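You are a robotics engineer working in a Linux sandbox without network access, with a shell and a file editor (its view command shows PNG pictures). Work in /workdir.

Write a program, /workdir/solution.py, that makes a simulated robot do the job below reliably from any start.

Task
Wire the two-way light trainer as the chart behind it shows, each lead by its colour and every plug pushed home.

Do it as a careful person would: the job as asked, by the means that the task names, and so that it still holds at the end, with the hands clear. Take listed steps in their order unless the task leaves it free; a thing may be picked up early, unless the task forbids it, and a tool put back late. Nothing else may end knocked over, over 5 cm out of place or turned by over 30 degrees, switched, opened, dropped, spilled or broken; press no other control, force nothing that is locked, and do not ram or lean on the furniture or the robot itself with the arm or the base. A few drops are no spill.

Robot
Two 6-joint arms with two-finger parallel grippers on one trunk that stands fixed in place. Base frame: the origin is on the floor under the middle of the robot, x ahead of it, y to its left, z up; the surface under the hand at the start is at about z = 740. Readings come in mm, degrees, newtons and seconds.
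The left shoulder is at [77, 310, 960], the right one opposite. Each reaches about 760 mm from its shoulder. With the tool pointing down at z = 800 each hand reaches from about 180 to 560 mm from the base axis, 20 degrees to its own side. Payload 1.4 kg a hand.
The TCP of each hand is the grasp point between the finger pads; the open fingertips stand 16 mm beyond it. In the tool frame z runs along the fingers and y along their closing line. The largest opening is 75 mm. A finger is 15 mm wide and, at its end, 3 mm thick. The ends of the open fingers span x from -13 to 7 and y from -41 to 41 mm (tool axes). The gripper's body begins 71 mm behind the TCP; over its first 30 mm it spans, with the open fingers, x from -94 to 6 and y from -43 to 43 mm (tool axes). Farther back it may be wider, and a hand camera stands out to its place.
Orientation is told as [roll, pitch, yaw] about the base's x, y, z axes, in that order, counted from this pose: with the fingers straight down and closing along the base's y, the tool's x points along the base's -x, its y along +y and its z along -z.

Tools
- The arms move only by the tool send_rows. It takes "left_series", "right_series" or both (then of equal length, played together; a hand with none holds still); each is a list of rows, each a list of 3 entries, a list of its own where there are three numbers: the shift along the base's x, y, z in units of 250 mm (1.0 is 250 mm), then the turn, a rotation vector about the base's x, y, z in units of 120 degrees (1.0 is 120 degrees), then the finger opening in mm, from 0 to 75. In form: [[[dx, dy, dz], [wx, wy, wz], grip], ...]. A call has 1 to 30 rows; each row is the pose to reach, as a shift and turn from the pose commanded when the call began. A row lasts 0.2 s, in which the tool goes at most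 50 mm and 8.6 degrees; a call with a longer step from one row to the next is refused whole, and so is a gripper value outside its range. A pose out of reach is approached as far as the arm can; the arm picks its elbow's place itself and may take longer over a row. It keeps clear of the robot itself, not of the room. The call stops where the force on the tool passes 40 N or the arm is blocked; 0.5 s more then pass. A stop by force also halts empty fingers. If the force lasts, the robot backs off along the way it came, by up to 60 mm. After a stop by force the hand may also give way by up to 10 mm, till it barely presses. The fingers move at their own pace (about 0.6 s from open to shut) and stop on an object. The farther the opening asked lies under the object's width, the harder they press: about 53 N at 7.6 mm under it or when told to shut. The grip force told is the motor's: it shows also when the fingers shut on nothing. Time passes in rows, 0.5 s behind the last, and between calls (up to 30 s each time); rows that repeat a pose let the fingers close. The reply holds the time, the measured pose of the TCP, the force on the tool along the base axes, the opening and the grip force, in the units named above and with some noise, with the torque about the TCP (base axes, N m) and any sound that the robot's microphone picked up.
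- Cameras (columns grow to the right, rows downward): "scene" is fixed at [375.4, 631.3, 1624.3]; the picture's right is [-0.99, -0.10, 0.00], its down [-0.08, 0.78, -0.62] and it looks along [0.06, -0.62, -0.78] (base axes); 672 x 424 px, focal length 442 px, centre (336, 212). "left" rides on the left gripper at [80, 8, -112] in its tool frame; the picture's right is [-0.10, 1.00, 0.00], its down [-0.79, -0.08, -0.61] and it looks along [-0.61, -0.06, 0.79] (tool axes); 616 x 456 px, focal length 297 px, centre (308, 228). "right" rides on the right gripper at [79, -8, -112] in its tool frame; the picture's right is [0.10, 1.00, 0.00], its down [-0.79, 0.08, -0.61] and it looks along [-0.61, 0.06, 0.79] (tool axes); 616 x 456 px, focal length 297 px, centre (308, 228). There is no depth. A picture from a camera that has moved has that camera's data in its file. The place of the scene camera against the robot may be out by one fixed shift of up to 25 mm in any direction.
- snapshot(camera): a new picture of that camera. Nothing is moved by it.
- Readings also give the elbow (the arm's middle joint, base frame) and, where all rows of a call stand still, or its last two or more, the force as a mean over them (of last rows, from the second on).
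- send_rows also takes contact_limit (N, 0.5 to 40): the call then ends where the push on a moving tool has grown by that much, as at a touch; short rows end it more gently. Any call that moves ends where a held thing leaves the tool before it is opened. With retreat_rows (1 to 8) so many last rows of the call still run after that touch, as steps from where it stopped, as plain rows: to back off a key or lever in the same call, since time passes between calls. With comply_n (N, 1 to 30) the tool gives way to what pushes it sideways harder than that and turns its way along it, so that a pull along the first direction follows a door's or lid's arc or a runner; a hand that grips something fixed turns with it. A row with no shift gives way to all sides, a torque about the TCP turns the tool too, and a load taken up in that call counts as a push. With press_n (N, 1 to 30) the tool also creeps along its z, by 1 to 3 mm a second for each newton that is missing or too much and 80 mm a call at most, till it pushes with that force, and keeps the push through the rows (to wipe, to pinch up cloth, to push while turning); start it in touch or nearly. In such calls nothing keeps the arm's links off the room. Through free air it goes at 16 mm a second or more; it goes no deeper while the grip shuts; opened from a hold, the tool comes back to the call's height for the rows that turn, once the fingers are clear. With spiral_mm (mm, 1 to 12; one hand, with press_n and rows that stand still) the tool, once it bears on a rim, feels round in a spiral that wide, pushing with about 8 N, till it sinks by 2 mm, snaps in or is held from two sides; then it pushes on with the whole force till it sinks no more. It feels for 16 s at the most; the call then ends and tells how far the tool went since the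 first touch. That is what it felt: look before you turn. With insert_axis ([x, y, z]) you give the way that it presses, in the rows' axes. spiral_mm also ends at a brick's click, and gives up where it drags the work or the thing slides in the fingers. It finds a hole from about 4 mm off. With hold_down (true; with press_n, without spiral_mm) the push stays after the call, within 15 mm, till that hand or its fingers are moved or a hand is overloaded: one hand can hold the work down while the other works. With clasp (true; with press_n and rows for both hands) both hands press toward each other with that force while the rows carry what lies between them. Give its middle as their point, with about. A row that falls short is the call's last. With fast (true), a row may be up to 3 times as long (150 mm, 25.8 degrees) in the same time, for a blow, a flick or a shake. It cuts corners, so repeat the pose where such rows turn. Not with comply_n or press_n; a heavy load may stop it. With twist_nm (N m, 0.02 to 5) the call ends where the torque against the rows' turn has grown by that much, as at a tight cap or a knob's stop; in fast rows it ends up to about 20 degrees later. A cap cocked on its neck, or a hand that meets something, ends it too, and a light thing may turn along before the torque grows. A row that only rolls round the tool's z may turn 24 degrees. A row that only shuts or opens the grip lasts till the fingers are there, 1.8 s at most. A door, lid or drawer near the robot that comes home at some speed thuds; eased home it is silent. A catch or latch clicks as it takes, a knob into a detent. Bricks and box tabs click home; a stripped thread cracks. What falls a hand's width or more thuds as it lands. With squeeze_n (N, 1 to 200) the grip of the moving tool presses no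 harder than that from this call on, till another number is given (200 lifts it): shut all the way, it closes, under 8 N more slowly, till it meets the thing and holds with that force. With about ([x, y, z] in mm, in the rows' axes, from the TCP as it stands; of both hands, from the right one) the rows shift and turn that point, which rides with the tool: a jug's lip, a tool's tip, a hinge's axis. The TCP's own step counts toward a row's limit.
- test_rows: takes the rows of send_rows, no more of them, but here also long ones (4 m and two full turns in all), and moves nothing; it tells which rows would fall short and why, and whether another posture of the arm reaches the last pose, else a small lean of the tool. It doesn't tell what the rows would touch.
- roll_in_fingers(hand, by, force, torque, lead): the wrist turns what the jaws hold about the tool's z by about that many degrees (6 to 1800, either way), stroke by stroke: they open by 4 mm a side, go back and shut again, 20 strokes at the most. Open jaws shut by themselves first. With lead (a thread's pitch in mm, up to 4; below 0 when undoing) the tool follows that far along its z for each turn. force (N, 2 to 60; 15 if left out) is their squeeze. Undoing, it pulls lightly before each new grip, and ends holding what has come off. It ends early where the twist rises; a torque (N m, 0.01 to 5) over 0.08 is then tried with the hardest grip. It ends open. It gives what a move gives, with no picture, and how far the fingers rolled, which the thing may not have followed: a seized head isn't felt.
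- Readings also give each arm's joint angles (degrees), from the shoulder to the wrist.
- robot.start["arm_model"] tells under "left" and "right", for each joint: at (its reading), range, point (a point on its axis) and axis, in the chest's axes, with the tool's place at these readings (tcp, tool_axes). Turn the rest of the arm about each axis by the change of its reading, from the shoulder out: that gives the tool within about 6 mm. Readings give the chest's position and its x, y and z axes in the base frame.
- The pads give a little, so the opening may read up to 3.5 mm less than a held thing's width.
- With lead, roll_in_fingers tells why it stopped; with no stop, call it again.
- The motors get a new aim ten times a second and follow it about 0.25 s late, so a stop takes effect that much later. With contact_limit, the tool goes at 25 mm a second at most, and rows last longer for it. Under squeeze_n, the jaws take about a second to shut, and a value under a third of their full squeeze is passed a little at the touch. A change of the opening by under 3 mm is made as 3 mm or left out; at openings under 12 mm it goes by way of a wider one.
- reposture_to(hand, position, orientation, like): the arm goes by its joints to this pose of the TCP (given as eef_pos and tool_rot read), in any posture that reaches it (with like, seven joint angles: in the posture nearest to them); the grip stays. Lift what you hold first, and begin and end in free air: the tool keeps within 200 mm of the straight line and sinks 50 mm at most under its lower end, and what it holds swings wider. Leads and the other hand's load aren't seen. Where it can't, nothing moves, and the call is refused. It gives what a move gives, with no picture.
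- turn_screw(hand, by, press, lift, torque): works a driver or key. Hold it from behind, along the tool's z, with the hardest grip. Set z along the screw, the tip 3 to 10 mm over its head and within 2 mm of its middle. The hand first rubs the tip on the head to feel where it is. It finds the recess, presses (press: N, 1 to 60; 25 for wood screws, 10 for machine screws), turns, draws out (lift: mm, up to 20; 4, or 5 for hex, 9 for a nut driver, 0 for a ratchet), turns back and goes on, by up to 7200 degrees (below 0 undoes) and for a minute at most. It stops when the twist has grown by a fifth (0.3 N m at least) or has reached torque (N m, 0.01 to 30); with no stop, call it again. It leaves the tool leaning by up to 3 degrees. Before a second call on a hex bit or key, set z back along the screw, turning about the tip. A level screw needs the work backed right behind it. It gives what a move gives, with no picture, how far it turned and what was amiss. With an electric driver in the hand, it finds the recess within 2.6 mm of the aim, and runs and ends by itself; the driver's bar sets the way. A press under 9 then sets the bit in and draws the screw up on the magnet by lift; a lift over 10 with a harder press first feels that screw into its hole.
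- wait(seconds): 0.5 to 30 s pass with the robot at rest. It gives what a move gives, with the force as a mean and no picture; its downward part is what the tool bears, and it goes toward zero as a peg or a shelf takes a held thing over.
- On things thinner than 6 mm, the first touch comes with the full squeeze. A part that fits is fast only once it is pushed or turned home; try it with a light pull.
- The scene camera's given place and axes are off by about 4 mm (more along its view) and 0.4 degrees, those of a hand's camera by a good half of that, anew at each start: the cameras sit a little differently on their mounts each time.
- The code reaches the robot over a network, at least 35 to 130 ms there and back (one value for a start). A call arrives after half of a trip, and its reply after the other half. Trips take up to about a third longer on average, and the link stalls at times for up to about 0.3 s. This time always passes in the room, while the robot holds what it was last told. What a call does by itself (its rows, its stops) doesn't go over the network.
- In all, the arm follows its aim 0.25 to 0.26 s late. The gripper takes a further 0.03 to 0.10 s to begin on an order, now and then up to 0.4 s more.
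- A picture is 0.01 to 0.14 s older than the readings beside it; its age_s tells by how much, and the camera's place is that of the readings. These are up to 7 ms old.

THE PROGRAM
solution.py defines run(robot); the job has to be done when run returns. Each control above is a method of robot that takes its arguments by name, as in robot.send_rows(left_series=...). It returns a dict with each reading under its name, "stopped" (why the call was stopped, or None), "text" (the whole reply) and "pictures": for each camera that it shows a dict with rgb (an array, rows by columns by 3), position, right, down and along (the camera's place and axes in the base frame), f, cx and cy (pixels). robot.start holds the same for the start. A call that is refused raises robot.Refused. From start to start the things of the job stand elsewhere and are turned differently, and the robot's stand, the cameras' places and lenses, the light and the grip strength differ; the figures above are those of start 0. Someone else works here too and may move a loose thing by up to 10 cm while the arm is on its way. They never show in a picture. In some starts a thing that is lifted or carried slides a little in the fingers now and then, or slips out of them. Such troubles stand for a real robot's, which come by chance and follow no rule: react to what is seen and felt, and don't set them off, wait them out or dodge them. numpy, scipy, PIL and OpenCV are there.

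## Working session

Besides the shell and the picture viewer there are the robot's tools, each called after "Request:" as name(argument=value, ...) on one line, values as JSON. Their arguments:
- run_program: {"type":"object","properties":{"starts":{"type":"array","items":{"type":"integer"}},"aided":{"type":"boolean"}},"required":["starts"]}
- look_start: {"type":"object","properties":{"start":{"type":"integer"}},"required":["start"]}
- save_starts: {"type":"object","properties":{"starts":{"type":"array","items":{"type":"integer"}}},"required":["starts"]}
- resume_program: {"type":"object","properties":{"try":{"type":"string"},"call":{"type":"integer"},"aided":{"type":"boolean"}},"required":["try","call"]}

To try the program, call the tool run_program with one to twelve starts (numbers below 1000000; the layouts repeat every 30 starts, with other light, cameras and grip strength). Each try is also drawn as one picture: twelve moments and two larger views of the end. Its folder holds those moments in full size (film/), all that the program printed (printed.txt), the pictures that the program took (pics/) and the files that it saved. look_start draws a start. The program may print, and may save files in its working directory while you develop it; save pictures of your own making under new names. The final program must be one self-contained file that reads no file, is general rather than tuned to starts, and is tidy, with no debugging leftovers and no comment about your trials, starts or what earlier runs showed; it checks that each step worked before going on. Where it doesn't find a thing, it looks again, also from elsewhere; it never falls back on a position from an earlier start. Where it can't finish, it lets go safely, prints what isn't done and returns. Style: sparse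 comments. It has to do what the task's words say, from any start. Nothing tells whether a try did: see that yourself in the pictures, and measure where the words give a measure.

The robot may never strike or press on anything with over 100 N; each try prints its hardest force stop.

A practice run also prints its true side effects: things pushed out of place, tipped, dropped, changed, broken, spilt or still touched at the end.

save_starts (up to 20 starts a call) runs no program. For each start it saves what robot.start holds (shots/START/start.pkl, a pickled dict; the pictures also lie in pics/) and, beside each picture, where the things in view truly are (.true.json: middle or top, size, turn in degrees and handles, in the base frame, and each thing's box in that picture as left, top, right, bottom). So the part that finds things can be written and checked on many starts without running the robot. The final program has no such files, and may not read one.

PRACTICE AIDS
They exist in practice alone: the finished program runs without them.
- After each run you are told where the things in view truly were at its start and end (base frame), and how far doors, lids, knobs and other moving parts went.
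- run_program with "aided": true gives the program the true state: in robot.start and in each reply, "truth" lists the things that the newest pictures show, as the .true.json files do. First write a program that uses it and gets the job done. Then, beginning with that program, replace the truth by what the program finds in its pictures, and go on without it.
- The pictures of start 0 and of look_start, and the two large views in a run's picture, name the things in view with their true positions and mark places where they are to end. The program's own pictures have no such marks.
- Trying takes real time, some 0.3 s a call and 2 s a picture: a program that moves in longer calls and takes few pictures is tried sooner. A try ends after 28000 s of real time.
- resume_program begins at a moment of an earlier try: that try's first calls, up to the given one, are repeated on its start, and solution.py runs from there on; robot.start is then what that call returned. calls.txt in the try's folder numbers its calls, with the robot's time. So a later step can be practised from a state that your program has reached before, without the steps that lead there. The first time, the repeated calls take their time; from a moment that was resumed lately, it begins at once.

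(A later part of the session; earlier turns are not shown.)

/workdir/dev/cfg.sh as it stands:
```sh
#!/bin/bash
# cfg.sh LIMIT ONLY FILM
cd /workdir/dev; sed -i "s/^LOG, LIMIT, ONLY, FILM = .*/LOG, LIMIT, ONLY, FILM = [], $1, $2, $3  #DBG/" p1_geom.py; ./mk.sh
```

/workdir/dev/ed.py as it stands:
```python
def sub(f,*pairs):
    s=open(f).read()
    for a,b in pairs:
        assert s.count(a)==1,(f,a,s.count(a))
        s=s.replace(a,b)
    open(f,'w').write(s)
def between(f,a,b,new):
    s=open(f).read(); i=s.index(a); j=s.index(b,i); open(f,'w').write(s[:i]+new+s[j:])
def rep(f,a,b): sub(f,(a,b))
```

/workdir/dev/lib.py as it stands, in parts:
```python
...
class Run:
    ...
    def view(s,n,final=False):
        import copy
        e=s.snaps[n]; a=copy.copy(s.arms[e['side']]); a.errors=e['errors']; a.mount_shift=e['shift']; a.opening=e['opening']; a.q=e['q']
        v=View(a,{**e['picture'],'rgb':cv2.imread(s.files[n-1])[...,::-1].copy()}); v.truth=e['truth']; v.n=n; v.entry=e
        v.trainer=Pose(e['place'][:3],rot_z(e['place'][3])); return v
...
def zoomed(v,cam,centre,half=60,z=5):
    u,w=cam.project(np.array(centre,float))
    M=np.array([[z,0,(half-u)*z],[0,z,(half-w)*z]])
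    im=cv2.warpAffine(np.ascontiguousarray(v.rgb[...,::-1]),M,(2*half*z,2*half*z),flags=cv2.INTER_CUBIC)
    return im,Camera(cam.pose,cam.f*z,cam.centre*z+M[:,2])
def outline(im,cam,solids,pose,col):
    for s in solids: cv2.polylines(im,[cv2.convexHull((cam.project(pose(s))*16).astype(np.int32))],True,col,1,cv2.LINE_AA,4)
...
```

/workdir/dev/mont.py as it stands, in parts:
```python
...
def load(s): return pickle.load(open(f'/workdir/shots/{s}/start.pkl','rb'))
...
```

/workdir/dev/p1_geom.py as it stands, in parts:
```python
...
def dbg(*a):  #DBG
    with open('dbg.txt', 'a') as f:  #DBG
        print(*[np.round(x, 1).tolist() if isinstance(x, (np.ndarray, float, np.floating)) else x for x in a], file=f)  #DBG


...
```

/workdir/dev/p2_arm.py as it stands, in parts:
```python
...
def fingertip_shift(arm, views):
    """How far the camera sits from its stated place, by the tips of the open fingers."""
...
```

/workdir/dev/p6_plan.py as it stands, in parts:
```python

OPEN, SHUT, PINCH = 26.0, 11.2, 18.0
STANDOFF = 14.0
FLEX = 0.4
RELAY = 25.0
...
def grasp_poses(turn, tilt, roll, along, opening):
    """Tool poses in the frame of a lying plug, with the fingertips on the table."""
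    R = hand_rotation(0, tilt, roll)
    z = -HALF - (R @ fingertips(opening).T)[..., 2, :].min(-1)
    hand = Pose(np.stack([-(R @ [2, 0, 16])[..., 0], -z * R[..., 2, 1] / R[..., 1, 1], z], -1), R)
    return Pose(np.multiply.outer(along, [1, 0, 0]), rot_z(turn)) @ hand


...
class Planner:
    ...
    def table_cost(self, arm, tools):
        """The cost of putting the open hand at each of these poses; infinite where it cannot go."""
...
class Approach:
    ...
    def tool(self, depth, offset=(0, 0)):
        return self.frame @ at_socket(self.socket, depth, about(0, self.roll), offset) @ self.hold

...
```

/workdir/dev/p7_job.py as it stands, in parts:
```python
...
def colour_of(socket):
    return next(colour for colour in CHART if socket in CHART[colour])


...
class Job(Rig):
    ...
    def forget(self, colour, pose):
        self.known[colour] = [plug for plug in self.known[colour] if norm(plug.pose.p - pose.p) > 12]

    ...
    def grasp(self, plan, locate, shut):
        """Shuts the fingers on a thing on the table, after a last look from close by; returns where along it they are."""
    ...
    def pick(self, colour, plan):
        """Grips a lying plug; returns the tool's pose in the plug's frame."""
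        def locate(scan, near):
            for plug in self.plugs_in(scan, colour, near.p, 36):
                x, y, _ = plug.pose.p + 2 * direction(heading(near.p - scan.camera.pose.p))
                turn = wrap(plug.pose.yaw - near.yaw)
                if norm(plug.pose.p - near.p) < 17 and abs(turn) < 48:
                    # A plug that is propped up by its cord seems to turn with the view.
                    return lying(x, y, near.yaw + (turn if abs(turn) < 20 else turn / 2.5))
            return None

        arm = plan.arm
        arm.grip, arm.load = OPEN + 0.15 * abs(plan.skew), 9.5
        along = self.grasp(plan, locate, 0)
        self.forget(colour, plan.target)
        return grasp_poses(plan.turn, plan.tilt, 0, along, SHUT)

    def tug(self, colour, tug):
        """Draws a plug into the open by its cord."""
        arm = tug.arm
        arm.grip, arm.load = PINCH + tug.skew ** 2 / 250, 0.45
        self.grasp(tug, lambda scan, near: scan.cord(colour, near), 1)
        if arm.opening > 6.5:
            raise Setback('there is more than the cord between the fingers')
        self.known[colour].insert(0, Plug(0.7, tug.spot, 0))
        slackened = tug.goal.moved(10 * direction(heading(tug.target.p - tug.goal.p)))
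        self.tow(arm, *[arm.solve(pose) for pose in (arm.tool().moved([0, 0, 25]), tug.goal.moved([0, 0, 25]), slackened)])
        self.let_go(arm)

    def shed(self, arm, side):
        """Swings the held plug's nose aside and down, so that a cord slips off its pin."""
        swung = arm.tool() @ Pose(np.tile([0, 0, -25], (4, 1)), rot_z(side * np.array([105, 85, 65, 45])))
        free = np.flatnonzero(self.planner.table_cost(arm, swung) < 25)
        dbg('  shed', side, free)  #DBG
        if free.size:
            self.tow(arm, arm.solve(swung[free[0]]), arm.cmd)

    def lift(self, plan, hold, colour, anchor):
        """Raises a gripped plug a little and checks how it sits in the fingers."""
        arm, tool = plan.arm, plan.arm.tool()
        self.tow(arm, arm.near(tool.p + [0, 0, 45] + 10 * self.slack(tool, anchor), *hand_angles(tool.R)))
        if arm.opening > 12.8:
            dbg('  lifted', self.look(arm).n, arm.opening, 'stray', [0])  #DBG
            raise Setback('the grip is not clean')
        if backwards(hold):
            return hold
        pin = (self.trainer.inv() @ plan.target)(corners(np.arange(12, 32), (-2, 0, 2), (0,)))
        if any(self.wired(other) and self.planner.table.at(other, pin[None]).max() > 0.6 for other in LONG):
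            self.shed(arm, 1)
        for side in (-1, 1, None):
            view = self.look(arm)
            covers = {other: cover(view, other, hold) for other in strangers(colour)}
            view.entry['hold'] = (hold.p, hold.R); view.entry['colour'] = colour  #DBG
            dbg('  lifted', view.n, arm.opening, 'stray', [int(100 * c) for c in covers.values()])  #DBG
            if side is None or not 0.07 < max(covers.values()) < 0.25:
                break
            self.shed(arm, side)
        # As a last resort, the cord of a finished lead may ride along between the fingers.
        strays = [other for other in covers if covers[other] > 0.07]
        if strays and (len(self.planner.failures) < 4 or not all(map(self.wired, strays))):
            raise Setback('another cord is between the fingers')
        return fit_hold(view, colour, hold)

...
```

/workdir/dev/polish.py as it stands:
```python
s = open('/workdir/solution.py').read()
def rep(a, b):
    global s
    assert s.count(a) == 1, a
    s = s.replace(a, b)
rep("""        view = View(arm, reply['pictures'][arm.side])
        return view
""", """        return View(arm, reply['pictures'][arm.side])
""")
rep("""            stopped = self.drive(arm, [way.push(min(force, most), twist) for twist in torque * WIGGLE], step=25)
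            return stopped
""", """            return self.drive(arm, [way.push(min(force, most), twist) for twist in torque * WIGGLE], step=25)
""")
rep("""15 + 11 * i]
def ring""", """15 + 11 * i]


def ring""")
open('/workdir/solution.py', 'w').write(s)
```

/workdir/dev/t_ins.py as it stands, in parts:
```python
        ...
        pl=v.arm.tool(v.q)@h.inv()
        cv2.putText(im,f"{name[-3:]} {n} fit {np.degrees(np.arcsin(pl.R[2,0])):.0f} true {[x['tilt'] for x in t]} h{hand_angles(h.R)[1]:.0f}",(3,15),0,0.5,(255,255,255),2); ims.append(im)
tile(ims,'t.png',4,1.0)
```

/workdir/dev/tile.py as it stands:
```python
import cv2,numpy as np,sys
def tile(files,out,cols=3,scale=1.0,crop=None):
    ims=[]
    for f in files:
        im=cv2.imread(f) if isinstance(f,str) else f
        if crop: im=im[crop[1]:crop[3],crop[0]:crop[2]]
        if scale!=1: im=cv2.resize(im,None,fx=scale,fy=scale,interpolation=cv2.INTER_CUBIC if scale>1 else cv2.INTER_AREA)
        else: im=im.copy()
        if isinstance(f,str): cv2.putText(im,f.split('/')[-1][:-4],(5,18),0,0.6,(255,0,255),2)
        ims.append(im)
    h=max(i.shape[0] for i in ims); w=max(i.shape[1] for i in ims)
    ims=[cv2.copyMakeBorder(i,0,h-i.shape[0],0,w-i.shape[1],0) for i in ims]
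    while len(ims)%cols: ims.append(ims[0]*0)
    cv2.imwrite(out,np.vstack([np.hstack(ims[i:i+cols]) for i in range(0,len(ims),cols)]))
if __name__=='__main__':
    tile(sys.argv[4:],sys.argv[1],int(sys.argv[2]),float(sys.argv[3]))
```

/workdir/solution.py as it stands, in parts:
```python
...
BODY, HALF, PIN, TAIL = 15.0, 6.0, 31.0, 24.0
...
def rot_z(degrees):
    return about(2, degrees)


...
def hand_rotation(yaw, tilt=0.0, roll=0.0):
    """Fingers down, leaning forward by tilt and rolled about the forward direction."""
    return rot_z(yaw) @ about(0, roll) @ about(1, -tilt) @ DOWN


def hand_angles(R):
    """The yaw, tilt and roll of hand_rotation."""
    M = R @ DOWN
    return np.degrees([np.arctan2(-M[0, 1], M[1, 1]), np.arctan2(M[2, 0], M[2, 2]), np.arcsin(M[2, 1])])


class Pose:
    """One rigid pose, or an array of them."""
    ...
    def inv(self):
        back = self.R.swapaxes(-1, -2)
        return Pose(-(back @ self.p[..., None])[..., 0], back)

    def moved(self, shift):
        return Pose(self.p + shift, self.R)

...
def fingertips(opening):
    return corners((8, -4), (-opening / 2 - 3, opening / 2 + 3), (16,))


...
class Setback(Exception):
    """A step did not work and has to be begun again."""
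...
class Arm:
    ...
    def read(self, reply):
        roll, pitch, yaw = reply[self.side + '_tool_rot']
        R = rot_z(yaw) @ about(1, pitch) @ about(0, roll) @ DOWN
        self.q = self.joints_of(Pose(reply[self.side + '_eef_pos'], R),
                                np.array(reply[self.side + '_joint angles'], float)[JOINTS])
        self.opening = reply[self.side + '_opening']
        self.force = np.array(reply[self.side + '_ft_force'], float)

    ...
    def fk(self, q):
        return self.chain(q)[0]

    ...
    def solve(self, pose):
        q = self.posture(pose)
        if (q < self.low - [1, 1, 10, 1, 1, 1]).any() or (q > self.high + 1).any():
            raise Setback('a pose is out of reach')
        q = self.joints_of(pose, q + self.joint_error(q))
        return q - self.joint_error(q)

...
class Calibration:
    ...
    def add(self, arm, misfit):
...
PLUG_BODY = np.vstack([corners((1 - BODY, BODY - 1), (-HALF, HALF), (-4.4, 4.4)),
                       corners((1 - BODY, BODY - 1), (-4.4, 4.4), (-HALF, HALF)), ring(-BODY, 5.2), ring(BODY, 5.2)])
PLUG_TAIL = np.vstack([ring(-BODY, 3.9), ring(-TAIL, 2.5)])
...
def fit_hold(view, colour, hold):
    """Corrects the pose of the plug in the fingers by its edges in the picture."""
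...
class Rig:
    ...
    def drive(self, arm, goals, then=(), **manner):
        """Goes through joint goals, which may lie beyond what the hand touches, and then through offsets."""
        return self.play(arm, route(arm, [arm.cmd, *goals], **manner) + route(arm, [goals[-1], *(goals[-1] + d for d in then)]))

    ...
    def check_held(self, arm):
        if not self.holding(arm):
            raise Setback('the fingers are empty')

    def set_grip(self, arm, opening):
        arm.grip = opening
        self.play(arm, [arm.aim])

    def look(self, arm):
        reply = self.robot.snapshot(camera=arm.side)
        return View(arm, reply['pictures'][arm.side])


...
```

```bash
cd /workdir/dev && python3 - <<'E'
from ed import rep
rep('p6_plan.py','OPEN, SHUT, PINCH = 26.0, 11.2, 18.0\n','OPEN, SHUT, PINCH = 26.0, 11.2, 18.0\nCLEAN, DIAGONAL = 12.8, 17.0\n')
rep('p7_job.py','if arm.opening > 12.8:','if arm.opening > CLEAN:')
rep('p7_job.py','''        along = self.grasp(plan, locate, 0)
        self.forget(colour, plan.target)
        return grasp_poses(plan.turn, plan.tilt, 0, along, SHUT)
''','''        along = self.grasp(plan, locate, 0)
        along += self.square_up(arm) @ plan.target.R[:, 0]
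        self.forget(colour, plan.target)
        return grasp_poses(plan.turn, plan.tilt, 0, along, SHUT)

    def square_up(self, arm):
        """Grips a plug that stands on its edge anew, with the hand rolled; returns how far the fingertips moved."""
        tip, tips = np.array([2, 0, 16]), fingertips(DIAGONAL + 3)
        start, lag = arm.tool(), arm.cmd - arm.q
        yaw, tilt, roll = hand_angles(start.R)
        for side in (1, -1) if roll < 0 else (-1, 1):
            if not CLEAN < arm.opening < DIAGONAL:
                break
            tools = Pose(start(tip - [0, 0, HALF]), hand_rotation(yaw, tilt, roll + side * np.array([30, 24, 17, 0])))
            tools = tools @ Pose([0, 0, HALF] - tip)
            tools = tools.moved(np.outer(start(tips)[:, 2].min() - tools(tips)[..., 2].min(1), [0, 0, 0.7]))
            costs = self.planner.table_cost(arm, tools)
            free = np.flatnonzero(costs[:-1] < costs[-1] + 14)
            if free.size:
                before = arm.opening  #DBG
                self.set_grip(arm, DIAGONAL + 3)
                if self.drive(arm, [arm.solve(tools[free[0]]) + lag]):
                    raise Setback('the hand met something')
                self.set_grip(arm, 0)
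                dbg('  squared', side, free[0], before, '->', arm.opening, 'moved', rot_z(-yaw) @ (arm.tool()(tip) - start(tip)), 'F', arm.force, 'pic', self.look(arm).n)  #DBG
                self.check_held(arm)
            else: dbg('  squared', side, 'no room', costs)  #DBG
        return arm.tool()(tip) - start(tip)
''')
E
./cfg.sh 3000 "()" False; cat > resume_tail.py <<'E'


class Resumed:
    def __init__(s, robot, start): s._r, s.start = robot, start
    def __getattr__(s, k): return getattr(s._r, k)
_Job = Job
def Job(robot):
    job = _Job(robot)
    for arm in job.arms:
        arm.read(robot._r.start); arm.cmd, arm.aim = arm.q.copy(), arm.fk(arm.q)
    for s in SEATED: job.seated[s] = colour_of(s); job.latched.add(s)
    return job
_run2 = run
def run(robot):
    _run2(Resumed(robot, pickle.loads(__import__('zlib').decompress(__import__('base64').b64decode(START)))))
E
cat > mkres.py <<'E'
import sys,pickle,zlib,base64
s=pickle.load(open(f'/workdir/shots/{sys.argv[1]}/start.pkl','rb')); s.pop('truth',None)
open('/workdir/solution.py','a').write(f"\nSEATED={sys.argv[2]}\nSTART={base64.b64encode(zlib.compress(pickle.dumps(s)))!r}\n"+open('/workdir/dev/resume_tail.py').read())
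E
./cfg.sh 1450 "()" False; python3 mkres.py 345 "(0,1,10,5,7)"; wc ../solution.py
```

```text
2058 ../solution.py
2058 ../solution.py
   2076   13258 2330989 ../solution.py
```

Request:
resume_program(try="048_start345", call=540)

```text
start 345: the program ran to its end; ended at 1451 s after 362 calls; force stops 1, the hardest at 40 N; side effects: tw black lead b is still touched; picture: runs/051_start345/film.png
truly, at the start (base frame, mm): brown patch lead middle [614.0, 423.0, 744.0]; brown plug middle [684.0, 344.0, 746.0], turned -151.0 degrees; brown plug middle [644.0, 322.0, 746.0], turned -152.0 degrees; black patch lead middle [618.0, -432.0, 743.0]; black plug middle [574.0, -336.0, 746.0], turned 12.0 degrees; black plug middle [619.0, -327.0, 746.0], turned 12.0 degrees; grey patch lead middle [514.0, 359.0, 743.0]; grey plug middle [509.0, 254.0, 746.0], turned 162.0 degrees; grey plug middle [464.0, 265.0, 746.0], turned 166.0 degrees; orange patch lead middle [538.0, -489.0, 743.0]; orange plug middle [487.0, -396.0, 746.0], turned 16.0 degrees; orange plug middle [531.0, -383.0, 746.0], turned 16.0 degrees; blue patch lead middle [419.0, -331.0, 742.0]; blue plug middle [417.0, -176.0, 746.0], turned -8.0 degrees; blue plug middle [462.0, -182.0, 746.0], turned -8.0 degrees; green patch lead middle [519.0, 328.0, 743.0]
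truly, at the end (base frame, mm): brown patch lead middle [432.0, 136.0, 789.0]; brown plug middle [513.0, 79.0, 780.0], turned -90.0 degrees; brown plug middle [513.0, 133.0, 780.0], turned -90.0 degrees; black patch lead middle [384.0, 9.0, 754.0]; black plug middle [390.0, 156.0, 746.0], turned -18.0 degrees; black plug middle [513.0, -47.0, 780.0], turned -90.0 degrees; grey patch lead middle [416.0, -30.0, 760.0]; grey plug middle [513.0, 7.0, 780.0], turned -90.0 degrees; grey plug middle [513.0, -83.0, 780.0], turned -90.0 degrees; orange patch lead middle [538.0, -489.0, 743.0]; orange plug middle [487.0, -396.0, 746.0], turned 16.0 degrees; orange plug middle [531.0, -383.0, 746.0], turned 16.0 degrees; blue patch lead middle [408.0, -24.0, 756.0]; blue plug middle [513.0, 169.0, 780.0], turned -90.0 degrees; blue plug middle [513.0, -209.0, 780.0], turned -90.0 degrees; green patch lead middle [411.0, -17.0, 760.0]
TimeoutError
```

```bash
cd /workdir/dev && cp old/b48/solution.py ../solution.py; grep "^==\|squared\|SETBACK\|setback\|BUG\|lifted\|grip " ../runs/051_start345/dbg.txt | cut -c1-170 | head -70
```

```text
== brown 926.4 [0, 1, 5, 7, 10]
  grip 15.8
  squared -1 0 15.8 -> 11.0 moved [-0.3, -2.0, 4.7] F [-1.0, 0.8, 2.2] pic 22
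  lifted 23 11.0 stray [0, 0]
== brown 1066.0 [0, 1, 3, 5, 7, 10]
  grip 11.0
  lifted 37 11.0 stray [0, 0]
== green 1124.0 [0, 1, 2, 3, 5, 7, 10]
== again 0 left 0.0 26.0 0 14.3 24.5 1146.6
== green 1243.0 [0, 1, 2, 3, 5, 7, 10]
  grip 11.0
  lifted 51 11.0 stray [0, 0]
== again 11 right 0.0 46.0 0 9.0 30 1298.6
== black 1320.1 [0, 1, 2, 3, 5, 7, 10, 11]
  grip 11.4
  lifted 60 11.2 stray [0, 0, 0]
== again 6 left 0.0 46.0 0 10.0 30 1424.3
```

Request:
save_starts(starts=[306,133])

```text
shots/306: start.pkl, pics/000_scene.true.json, pics/000_right.true.json, pics/000_left.true.json
shots/133: start.pkl, pics/000_scene.true.json, pics/000_right.true.json, pics/000_left.true.json
```

```bash
cd /workdir/dev && for p in "042_start306 90" "035_start133 71"; do set -- $p; grep "^==\|lifted $2 " ../runs/$1/dbg.txt | grep -B1 "lifted $2 "; grep snapshot ../runs/$1/calls.txt | sed -n "$(($2-3)),$2p"; done
```

```text
== orange 828.5 [0, 5, 7, 9, 10, 11]
  lifted 90 16.0 stray [0, 0]
520 813.9 s snapshot
532 830.9 s snapshot
535 834.1 s snapshot
543 843.9 s snapshot
== blue 652.0 [0, 5, 7, 8, 9, 10, 11]
  lifted 71 15.4 stray [0, 0]
393 616.2 s snapshot
414 659.6 s snapshot
417 663.5 s snapshot
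424 671.9 s snapshot
```

```bash
cd /workdir/dev && ./cfg.sh 1080 "()" False; python3 mkres.py 306 "(0,5,7,9,10,11)"
```

```text
2058 ../solution.py
```

Request:
resume_program(try="042_start306", call=532)

```text
start 306: the program ran to its end; ended at 1082 s after 161 calls; force stops 0; side effects: none; picture: runs/053_start306/film.png
truly, at the start (base frame, mm): brown patch lead middle [586.0, 376.0, 743.0]; brown plug middle [602.0, 272.0, 746.0], turned 176.0 degrees; brown plug middle [556.0, 275.0, 746.0], turned 176.0 degrees; black patch lead middle [674.0, -492.0, 743.0]; black plug middle [621.0, -400.0, 746.0], turned 17.0 degrees; black plug middle [665.0, -387.0, 746.0], turned 17.0 degrees; grey patch lead middle [397.0, 302.0, 744.0]; grey plug middle [471.0, 222.0, 747.0], turned -149.0 degrees; grey plug middle [428.0, 203.0, 746.0], turned -149.0 degrees; orange patch lead middle [435.0, -395.0, 743.0]; orange plug middle [413.0, -292.0, 746.0], turned 0.0 degrees; orange plug middle [459.0, -292.0, 746.0], turned 0.0 degrees; blue patch lead middle [383.0, -283.0, 742.0]; blue plug middle [396.0, -131.0, 746.0], turned -10.0 degrees; blue plug middle [442.0, -139.0, 746.0], turned -10.0 degrees; green patch lead middle [428.0, 226.0, 742.0]
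truly, at the end (base frame, mm): brown patch lead middle [586.0, 376.0, 743.0]; brown plug middle [602.0, 272.0, 746.0], turned 176.0 degrees; brown plug middle [556.0, 275.0, 746.0], turned 176.0 degrees; black patch lead middle [674.0, -492.0, 743.0]; black plug middle [621.0, -400.0, 746.0], turned 17.0 degrees; black plug middle [665.0, -387.0, 746.0], turned 17.0 degrees; grey patch lead middle [372.0, -66.0, 765.0]; grey plug middle [461.0, -133.0, 780.0], turned -90.0 degrees; grey plug middle [462.0, -43.0, 780.0], turned 90.0 degrees; orange patch lead middle [379.0, -172.0, 762.0]; orange plug middle [463.0, -169.0, 780.0], turned -90.0 degrees; orange plug middle [463.0, -223.0, 780.0], turned 90.0 degrees; blue patch lead middle [375.0, -74.0, 773.0]; blue plug middle [463.0, -259.0, 780.0], turned -90.0 degrees; green patch lead middle [364.0, -66.0, 755.0]; green plug middle [463.0, 155.0, 780.0], turned -90.0 degrees
TimeoutError
```

```bash
cd /workdir/dev && ./cfg.sh 850 "()" False; python3 mkres.py 133 "(0,5,7,8,9,10,11)"
```

```text
2058 ../solution.py
```

Request:
resume_program(try="035_start133", call=414)

```text
start 133: the program ran to its end; ended at 851 s after 125 calls; force stops 0; side effects: none; picture: runs/054_start133/film.png
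truly, at the start (base frame, mm): brown patch lead middle [565.0, 474.0, 743.0]; brown plug middle [630.0, 391.0, 746.0], turned -155.0 degrees; brown plug middle [588.0, 371.0, 746.0], turned -155.0 degrees; black patch lead middle [709.0, -398.0, 743.0]; black plug middle [670.0, -300.0, 746.0], turned 9.0 degrees; black plug middle [715.0, -292.0, 746.0], turned 9.0 degrees; grey patch lead middle [396.0, 416.0, 743.0]; grey plug middle [410.0, 311.0, 746.0], turned 175.0 degrees; grey plug middle [364.0, 315.0, 746.0], turned 175.0 degrees; orange patch lead middle [523.0, -390.0, 743.0]; orange plug middle [473.0, -295.0, 746.0], turned 18.0 degrees; orange plug middle [518.0, -286.0, 746.0], turned 15.0 degrees; blue patch lead middle [496.0, -352.0, 744.0]; blue plug middle [427.0, -259.0, 746.0], turned 2.0 degrees; blue plug middle [442.0, -181.0, 746.0], turned 21.0 degrees; green patch lead middle [404.0, 261.0, 744.0]
truly, at the end (base frame, mm): brown patch lead middle [565.0, 474.0, 743.0]; brown plug middle [630.0, 391.0, 746.0], turned -155.0 degrees; brown plug middle [588.0, 371.0, 746.0], turned -155.0 degrees; black patch lead middle [709.0, -398.0, 743.0]; black plug middle [670.0, -300.0, 746.0], turned 9.0 degrees; black plug middle [715.0, -292.0, 746.0], turned 9.0 degrees; grey patch lead middle [418.0, 8.0, 767.0]; grey plug middle [513.0, -33.0, 780.0], turned 131.0 degrees; grey plug middle [512.0, 57.0, 780.0], turned -90.0 degrees; orange patch lead middle [413.0, -90.0, 762.0]; orange plug middle [513.0, -69.0, 780.0], turned -90.0 degrees; orange plug middle [513.0, -123.0, 780.0], turned -90.0 degrees; blue patch lead middle [408.0, 20.0, 765.0]; blue plug middle [513.0, -159.0, 780.0], turned -90.0 degrees; blue plug middle [513.0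, 219.0, 780.0], turned -119.0 degrees; green patch lead middle [401.0, 32.0, 756.0]
TimeoutError
```

```bash
cd /workdir/dev && cp old/b48/solution.py ../solution.py; for d in $(ls -d ../runs/05[2-9]_*); do echo $d; grep "^==\|squared\|SETBACK\|setback\|BUG\|lifted\|grip " $d/dbg.txt | cut -c1-170 | head -40; done
```

```text
../runs/053_start306
== orange 890.7 [0, 5, 7, 9, 10, 11]
  grip 16.0
  squared -1 0 16.0 -> 11.2 moved [0.3, 2.1, 4.3] F [-3.6, 0.4, 7.4] pic 19
  lifted 20 11.2 stray [0, 0]
== orange 927.7 [0, 5, 7, 9, 10, 11]
  grip 11.2
  lifted 23 11.2 stray [0, 0]
== blue 974.7 [0, 5, 7, 8, 9, 10, 11]
  grip 2.2
== blue 1000.0 [0, 5, 7, 8, 9, 10, 11]
  grip 11.2
  lifted 29 10.9 stray [0, 0]
== again 1 left 0.2 46.0 0 9.0 30 1073.4
../runs/054_start133
== blue 715.3 [0, 5, 7, 8, 9, 10, 11]
  grip 15.4
  squared -1 0 15.4 -> 11.2 moved [2.3, -2.6, 5.6] F [-0.9, -0.3, 2.7] pic 19
  lifted 20 11.2 stray [0, 0]
== blue 747.3 [0, 5, 7, 8, 9, 10, 11]
  grip 10.9
  lifted 23 10.9 stray [0, 0]
== again 1 left 0.0 46.0 0 11.8 30 797.0
== black 817.6 [0, 1, 5, 7, 8, 9, 10, 11]
  SETBACK a pose is out of reach
== black 834.0 [0, 1, 5, 7, 8, 9, 10, 11]
```

```bash
cd /workdir/dev && cmp old/b48/solution.py ../solution.py && echo "solution.py = batch 048 build"; python3 - <<'E'
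from lib import *
ims=[]
for name,ns in (('051_start345',(23,37)),('053_start306',(20,23)),('054_start133',(20,23))):
    r=Run(name)
    off=len(r.files)-len(r.snaps)
    r.files=r.files[off:] if off>0 else r.files
    for n in ns:
        v=r.view(n); h=Pose(*v.entry['hold']); f=fit_hold(v,v.entry['colour'],h)
        print(name,n,off,'prior',h.inv().p,hand_angles(h.R),'fit',f.inv().p,hand_angles(f.R))
        im,cam=zoomed(v,v.in_hand,[0,0,10],half=48,z=3)
        im=(255*(im/255.)**0.7).astype(np.uint8)
        outline(im,cam,[PLUG_BODY,PLUG_TAIL],f.inv(),(0,255,255))
        im=im[::-1,::-1].copy(); cv2.putText(im,f'{name[-3:]} {n}',(3,15),0,0.5,(255,0,255),2); ims.append(im)
tile(ims,'t.png',6,1.0)
E
for r in 053_start306 054_start133; do grep -A14 -m1 "^== " ../runs/$r/dbg.txt | grep -v sight | cut -c1-170; done
```

```text
solution.py = batch 048 build
051_start345 23 1 prior [-2.9 -0.  16.1] [-0. 34.  0.] fit [-1.8 -0.  15.3] [-0.  34.9  0. ]
051_start345 37 1 prior [-0.9 -0.  14.7] [-0. 34.  0.] fit [ 3.7 -0.  12.7] [-0.  36.8  0. ]
053_start306 20 1 prior [-3.8 -0.  16.7] [-0. 34.  0.] fit [ 7.9 -0.   4.3] [-0. 54.  0.]
053_start306 23 1 prior [-2.9 -0.  14.5] [-0. 25.  0.] fit [-1.3 -0.   9.5] [-0.  37.5  0. ]
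054_start133 20 1 prior [-2.5 -0.  15.9] [-0. 34.  0.] fit [ 5.7 -0.   3.7] [-0.  55.1  0. ]
054_start133 23 1 prior [-3.4 -0.  14.7] [-0. 25.  0.] fit [-2.  -0.  13.7] [-0.  26.2  0. ]
== orange 890.7 [0, 5, 7, 9, 10, 11]
  scan 17 orange 0.80/0.00@[-70,-12,23]
 plan orange 8 right 1.6 1.6 0.0 [-69.5, -12.0] 22.8 turn/tilt/roll/skew 0.0 34.0 0.0 0.0 True
  scan 18 orange 0.60/0.09@[-67,-10,20]
    crept 2 [0.8, 0.1, 1.0]
  touch [-0.4, -0.4, -1.9] gap -1.9 F [-4.2, -2.2, 8.5]
  grip 16.0
  squared -1 0 16.0 -> 11.2 moved [0.3, 2.1, 4.3] F [-3.6, 0.4, 7.4] pic 19
  lifted 20 11.2 stray [0, 0]
   hold [-16.7, 3.7, 20.0] 110
  rest 3.2 [-128.0, -144.0, -60.0]
    crept 2 [0.6, 1.1, -0.2]
== orange 927.7 [0, 5, 7, 9, 10, 11]
  scan 21 orange 0.72/0.05@[-124,-155,-81]
 plan orange 8 right 1.4 1.4 0.0 [-124.5, -154.9] -80.7 turn/tilt/roll/skew 0.0 25.0 0.0 0.0 True
== blue 715.3 [0, 5, 7, 8, 9, 10, 11]
  scan 17 blue 0.70/0.00@[-69,147,55]
 plan blue 1 left 0.4 0.4 0.0 [-69.5, 146.7] 54.6 turn/tilt/roll/skew 0.0 34.0 0.0 0.0 True
  scan 18 blue 0.70/0.00@[-67,146,55]
    crept 2 [-1.8, -0.1, 0.3]
  touch [-0.0, -0.2, -2.4] gap -2.5 F [-1.3, 0.0, 3.8]
  grip 15.4
  squared -1 0 15.4 -> 11.2 moved [2.3, -2.6, 5.6] F [-0.9, -0.3, 2.7] pic 19
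  lifted 20 11.2 stray [0, 0]
   hold [-13.6, 5.5, 21.1] 78
  rest 2.5 [-116.0, 198.0, 40.0]
    crept 2 [-0.2, -0.3, -0.1]
    relieved [-0.7, 0.2, 7.6] 0.3
== blue 747.3 [0, 5, 7, 8, 9, 10, 11]
  scan 21 blue 0.67/0.00@[-123,189,83]
```

View /workdir/dev/t.png

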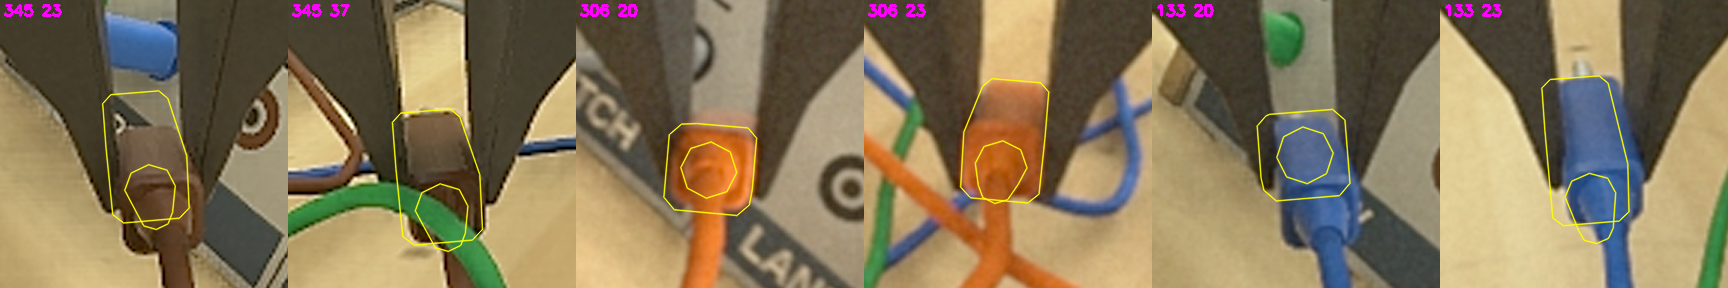

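```bash
cd /workdir/dev && grep -A24 -m1 "lifted 23" ../runs/051_start345/dbg.txt | grep -v "sight\|crept" | cut -c1-150; grep -h shift ../runs/051_start345/dbg.txt ../runs/054_start133/dbg.txt ../runs/035_start133/dbg.txt | cut -c1-80 | awk 'NR%5==0'; python3 - <<'E'
from lib import *
ims=[]
for k in (0.6,1.0):
  for name,n,dz in (('051_start345',23,4.7),('053_start306',20,4.3),('054_start133',20,5.6)):
    r=Run(name); r.files=r.files[1:]
    v=r.view(n); h=Pose(*v.entry['hold']).moved([0,0,k*dz]); f=fit_hold(v,v.entry['colour'],h)
    print(name,n,'prior',h.inv().p,hand_angles(h.R),'fit',f.inv().p,hand_angles(f.R))
    im,cam=zoomed(v,v.in_hand,[0,0,14],half=48,z=3)
    im=(255*(im/255.)**0.7).astype(np.uint8)
    outline(im,cam,[PLUG_BODY,PLUG_TAIL],f.inv(),(0,255,255))
    im=im[::-1,::-1].copy(); cv2.putText(im,f'{name[-3:]} {k}',(3,15),0,0.5,(255,0,255),2); ims.append(im)
tile(ims,'t.png',6,1.0)
E
```

```text
  lifted 23 11.0 stray [0, 0]
   hold [-1.3, 0.1, 0.9] 49
  landing 0.0 [-110.0, 275.0] 83.8
   hold [-5.0, 3.0, 10.9] 69
  seen [-23.0, 0.7, 0.3] []
   met (0, 0.8) [5.9, 0.0, -1.9] F [-3.3, 0.6, 0.6]
   tried [8.1, 2.4, -1.6] F [-14.3, 2.6, 3.9]
   met (0, 0.8) [1.4, 0.5, -4.9] F [-4.7, 0.8, 1.2]
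   tried [3.3, 2.7, -3.5] F [-12.2, 1.9, 1.5]
   met (0, 3.5) [1.6, 2.5, -2.8] F [-4.5, -0.2, 1.4]
   tried [3.4, 4.6, -2.0] F [-11.7, 0.6, 1.5]
   met (0, -2) [1.4, 1.9, -7.9] F [-6.0, 0.6, 1.0]
   tried [3.5, 3.7, -6.2] F [-10.6, 0.6, -0.5]
   hold [-0.7, -0.7, -2.3] 61
  seen [-21.2, 6.0, -7.5] []
   met (0, 0.8) [1.4, 0.1, -4.9] F [-5.0, 0.4, 1.2]
   tried [3.3, 1.9, -3.7] F [-13.4, 0.6, 3.1]
  shift None
  shift None
  shift None
  shift None
  shift [2.1, 2.3, -0.7]
  shift [-0.1, 1.3, -0.8]
051_start345 23 prior [-1.3 -0.  18.5] [-0. 34.  0.] fit [ 0.5 -0.  17.7] [-0.  34.5  0. ]
053_start306 20 prior [-2.4 -0.  18.9] [-0. 34.  0.] fit [ 5.7 -0.   7.5] [-0.  53.9  0. ]
054_start133 20 prior [-0.6 -0.  18.6] [-0. 34.  0.] fit [ 4.2 -0.   6.2] [-0.  55.6  0. ]
051_start345 23 prior [-0.3 -0.  20. ] [-0. 34.  0.] fit [ 2.6 -0.  17.2] [-0.  38.8  0. ]
053_start306 20 prior [-1.4 -0.  20.3] [-0. 34.  0.] fit [ 4.4 -0.   9.3] [-0.  53.8  0. ]
054_start133 20 prior [ 0.6 -0.  20.5] [-0. 34.  0.] fit [ 0.5 -0.  20.2] [-0.  33.8  0. ]
```

View /workdir/dev/t.png

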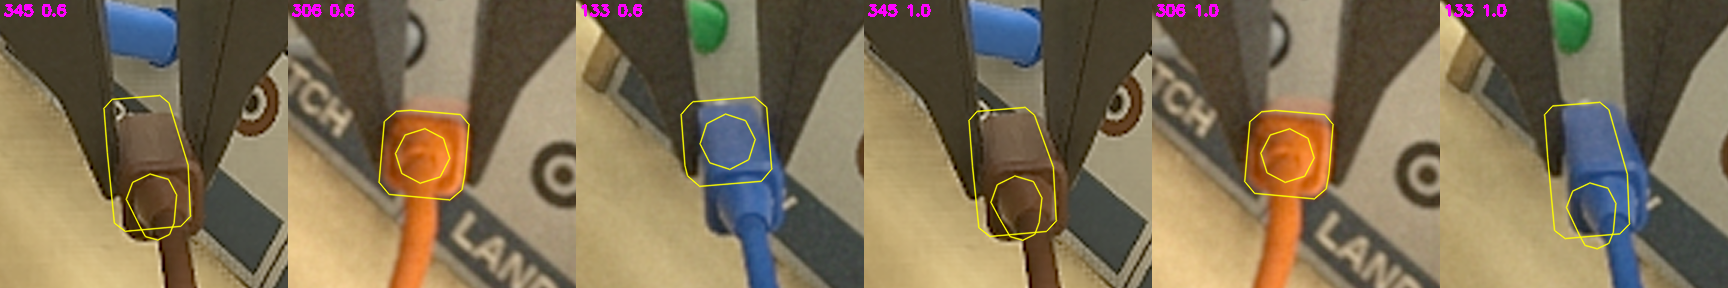

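```bash
cd /workdir/dev && python3 - <<'E'
from lib import *
ims=[]
for k in (0,0.6):
  for name,n,dz in (('051_start345',23,4.7),('053_start306',20,4.3),('054_start133',20,5.6)):
    r=Run(name); r.files=r.files[1:]
    side=r.snaps[n]['side']
    vs=[r.view(i) for i in range(1,11) if r.snaps[i]['side']==side]
    sh=fingertip_shift(vs[0].arm,vs); r.snaps[n]['shift']=sh
    v=r.view(n); h=Pose(*v.entry['hold']).moved([0,0,k*dz]); f=fit_hold(v,v.entry['colour'],h)
    print(name,sh,'prior',h.inv().p,hand_angles(h.R),'fit',f.inv().p,hand_angles(f.R))
    im,cam=zoomed(v,v.in_hand,[0,0,14],half=48,z=3)
    im=(255*(im/255.)**0.7).astype(np.uint8)
    outline(im,cam,[PLUG_BODY,PLUG_TAIL],f.inv(),(0,255,255))
    im=im[::-1,::-1].copy(); cv2.putText(im,f'{name[-3:]} {k}',(3,15),0,0.5,(255,0,255),2); ims.append(im)
tile(ims,'t.png',6,1.0)
E
```

```text
051_start345 [-2.9  1.2  0.8] prior [-2.9 -0.  16.1] [-0. 34.  0.] fit [ 3.2 -0.  13.6] [-0.  37.9  0. ]
053_start306 [ 2.9  0.7 -0.3] prior [-3.8 -0.  16.7] [-0. 34.  0.] fit [ 7.9 -0.   4.3] [-0. 54.  0.]
054_start133 [ 2.   2.3 -0.7] prior [-2.5 -0.  15.9] [-0. 34.  0.] fit [ 5.6 -0.  14.4] [-0.  34.2  0. ]
051_start345 [-2.9  1.2  0.8] prior [-1.3 -0.  18.5] [-0. 34.  0.] fit [ 1.7 -0.  16.2] [-0.  37.7  0. ]
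053_start306 [ 2.9  0.7 -0.3] prior [-2.4 -0.  18.9] [-0. 34.  0.] fit [ 5.7 -0.   7.5] [-0.  53.9  0. ]
054_start133 [ 2.   2.3 -0.7] prior [-0.6 -0.  18.6] [-0. 34.  0.] fit [ 3.7 -0.  17.6] [-0.  33.9  0. ]
```

View /workdir/dev/t.png

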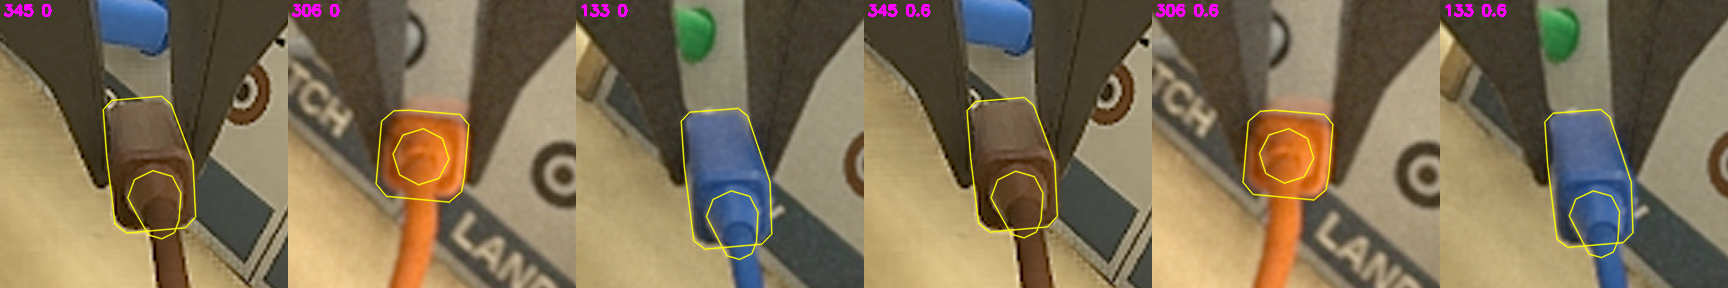

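```bash
cd /workdir/dev && python3 - <<'E'
from ed import rep
rep('p7_job.py','''        along += self.square_up(arm) @ plan.target.R[:, 0]
        self.forget(colour, plan.target)
        return grasp_poses(plan.turn, plan.tilt, 0, along, SHUT)
''','''        ahead, _, up = self.square_up(arm) @ plan.target.R
        self.forget(colour, plan.target)
        return grasp_poses(plan.turn, plan.tilt, 0, along + ahead, SHUT).moved([0, 0, 0.6 * up])
''')
E
python3 strip.py && python3 polish.py && python3 -m py_compile ../solution.py && diff old/b48/solution.py ../solution.py; mkdir -p old/b55 && cp p[1-9]*_*.py ../solution.py old/b55/; df -h /workdir | tail -1
```

```text
undefined set()
1970 lines; longest 141
990a991
> CLEAN, DIAGONAL = 12.8, 17.0
1534a1536
>         ahead, _, up = self.square_up(arm) @ plan.target.R
1536c1538,1559
<         return grasp_poses(plan.turn, plan.tilt, 0, along, SHUT)
---
>         return grasp_poses(plan.turn, plan.tilt, 0, along + ahead, SHUT).moved([0, 0, 0.6 * up])
> 
>     def square_up(self, arm):
>         """Grips a plug that stands on its edge anew, with the hand rolled; returns how far the fingertips moved."""
>         tip, tips = np.array([2, 0, 16]), fingertips(DIAGONAL + 3)
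>         start, lag = arm.tool(), arm.cmd - arm.q
>         yaw, tilt, roll = hand_angles(start.R)
>         for side in (1, -1) if roll < 0 else (-1, 1):
>             if not CLEAN < arm.opening < DIAGONAL:
>                 break
>             tools = Pose(start(tip - [0, 0, HALF]), hand_rotation(yaw, tilt, roll + side * np.array([30, 24, 17, 0])))
>             tools = tools @ Pose([0, 0, HALF] - tip)
>             tools = tools.moved(np.outer(start(tips)[:, 2].min() - tools(tips)[..., 2].min(1), [0, 0, 0.7]))
>             costs = self.planner.table_cost(arm, tools)
>             free = np.flatnonzero(costs[:-1] < costs[-1] + 14)
>             if free.size:
>                 self.set_grip(arm, DIAGONAL + 3)
>                 if self.drive(arm, [arm.solve(tools[free[0]]) + lag]):
>                     raise Setback('the hand met something')
>                 self.set_grip(arm, 0)
>                 self.check_held(arm)
>         return arm.tool()(tip) - start(tip)
1561c1584
<         if arm.opening > 12.8:
---
>         if arm.opening > CLEAN:
/dev/vda        252G  6.9G   75G   9% /
```

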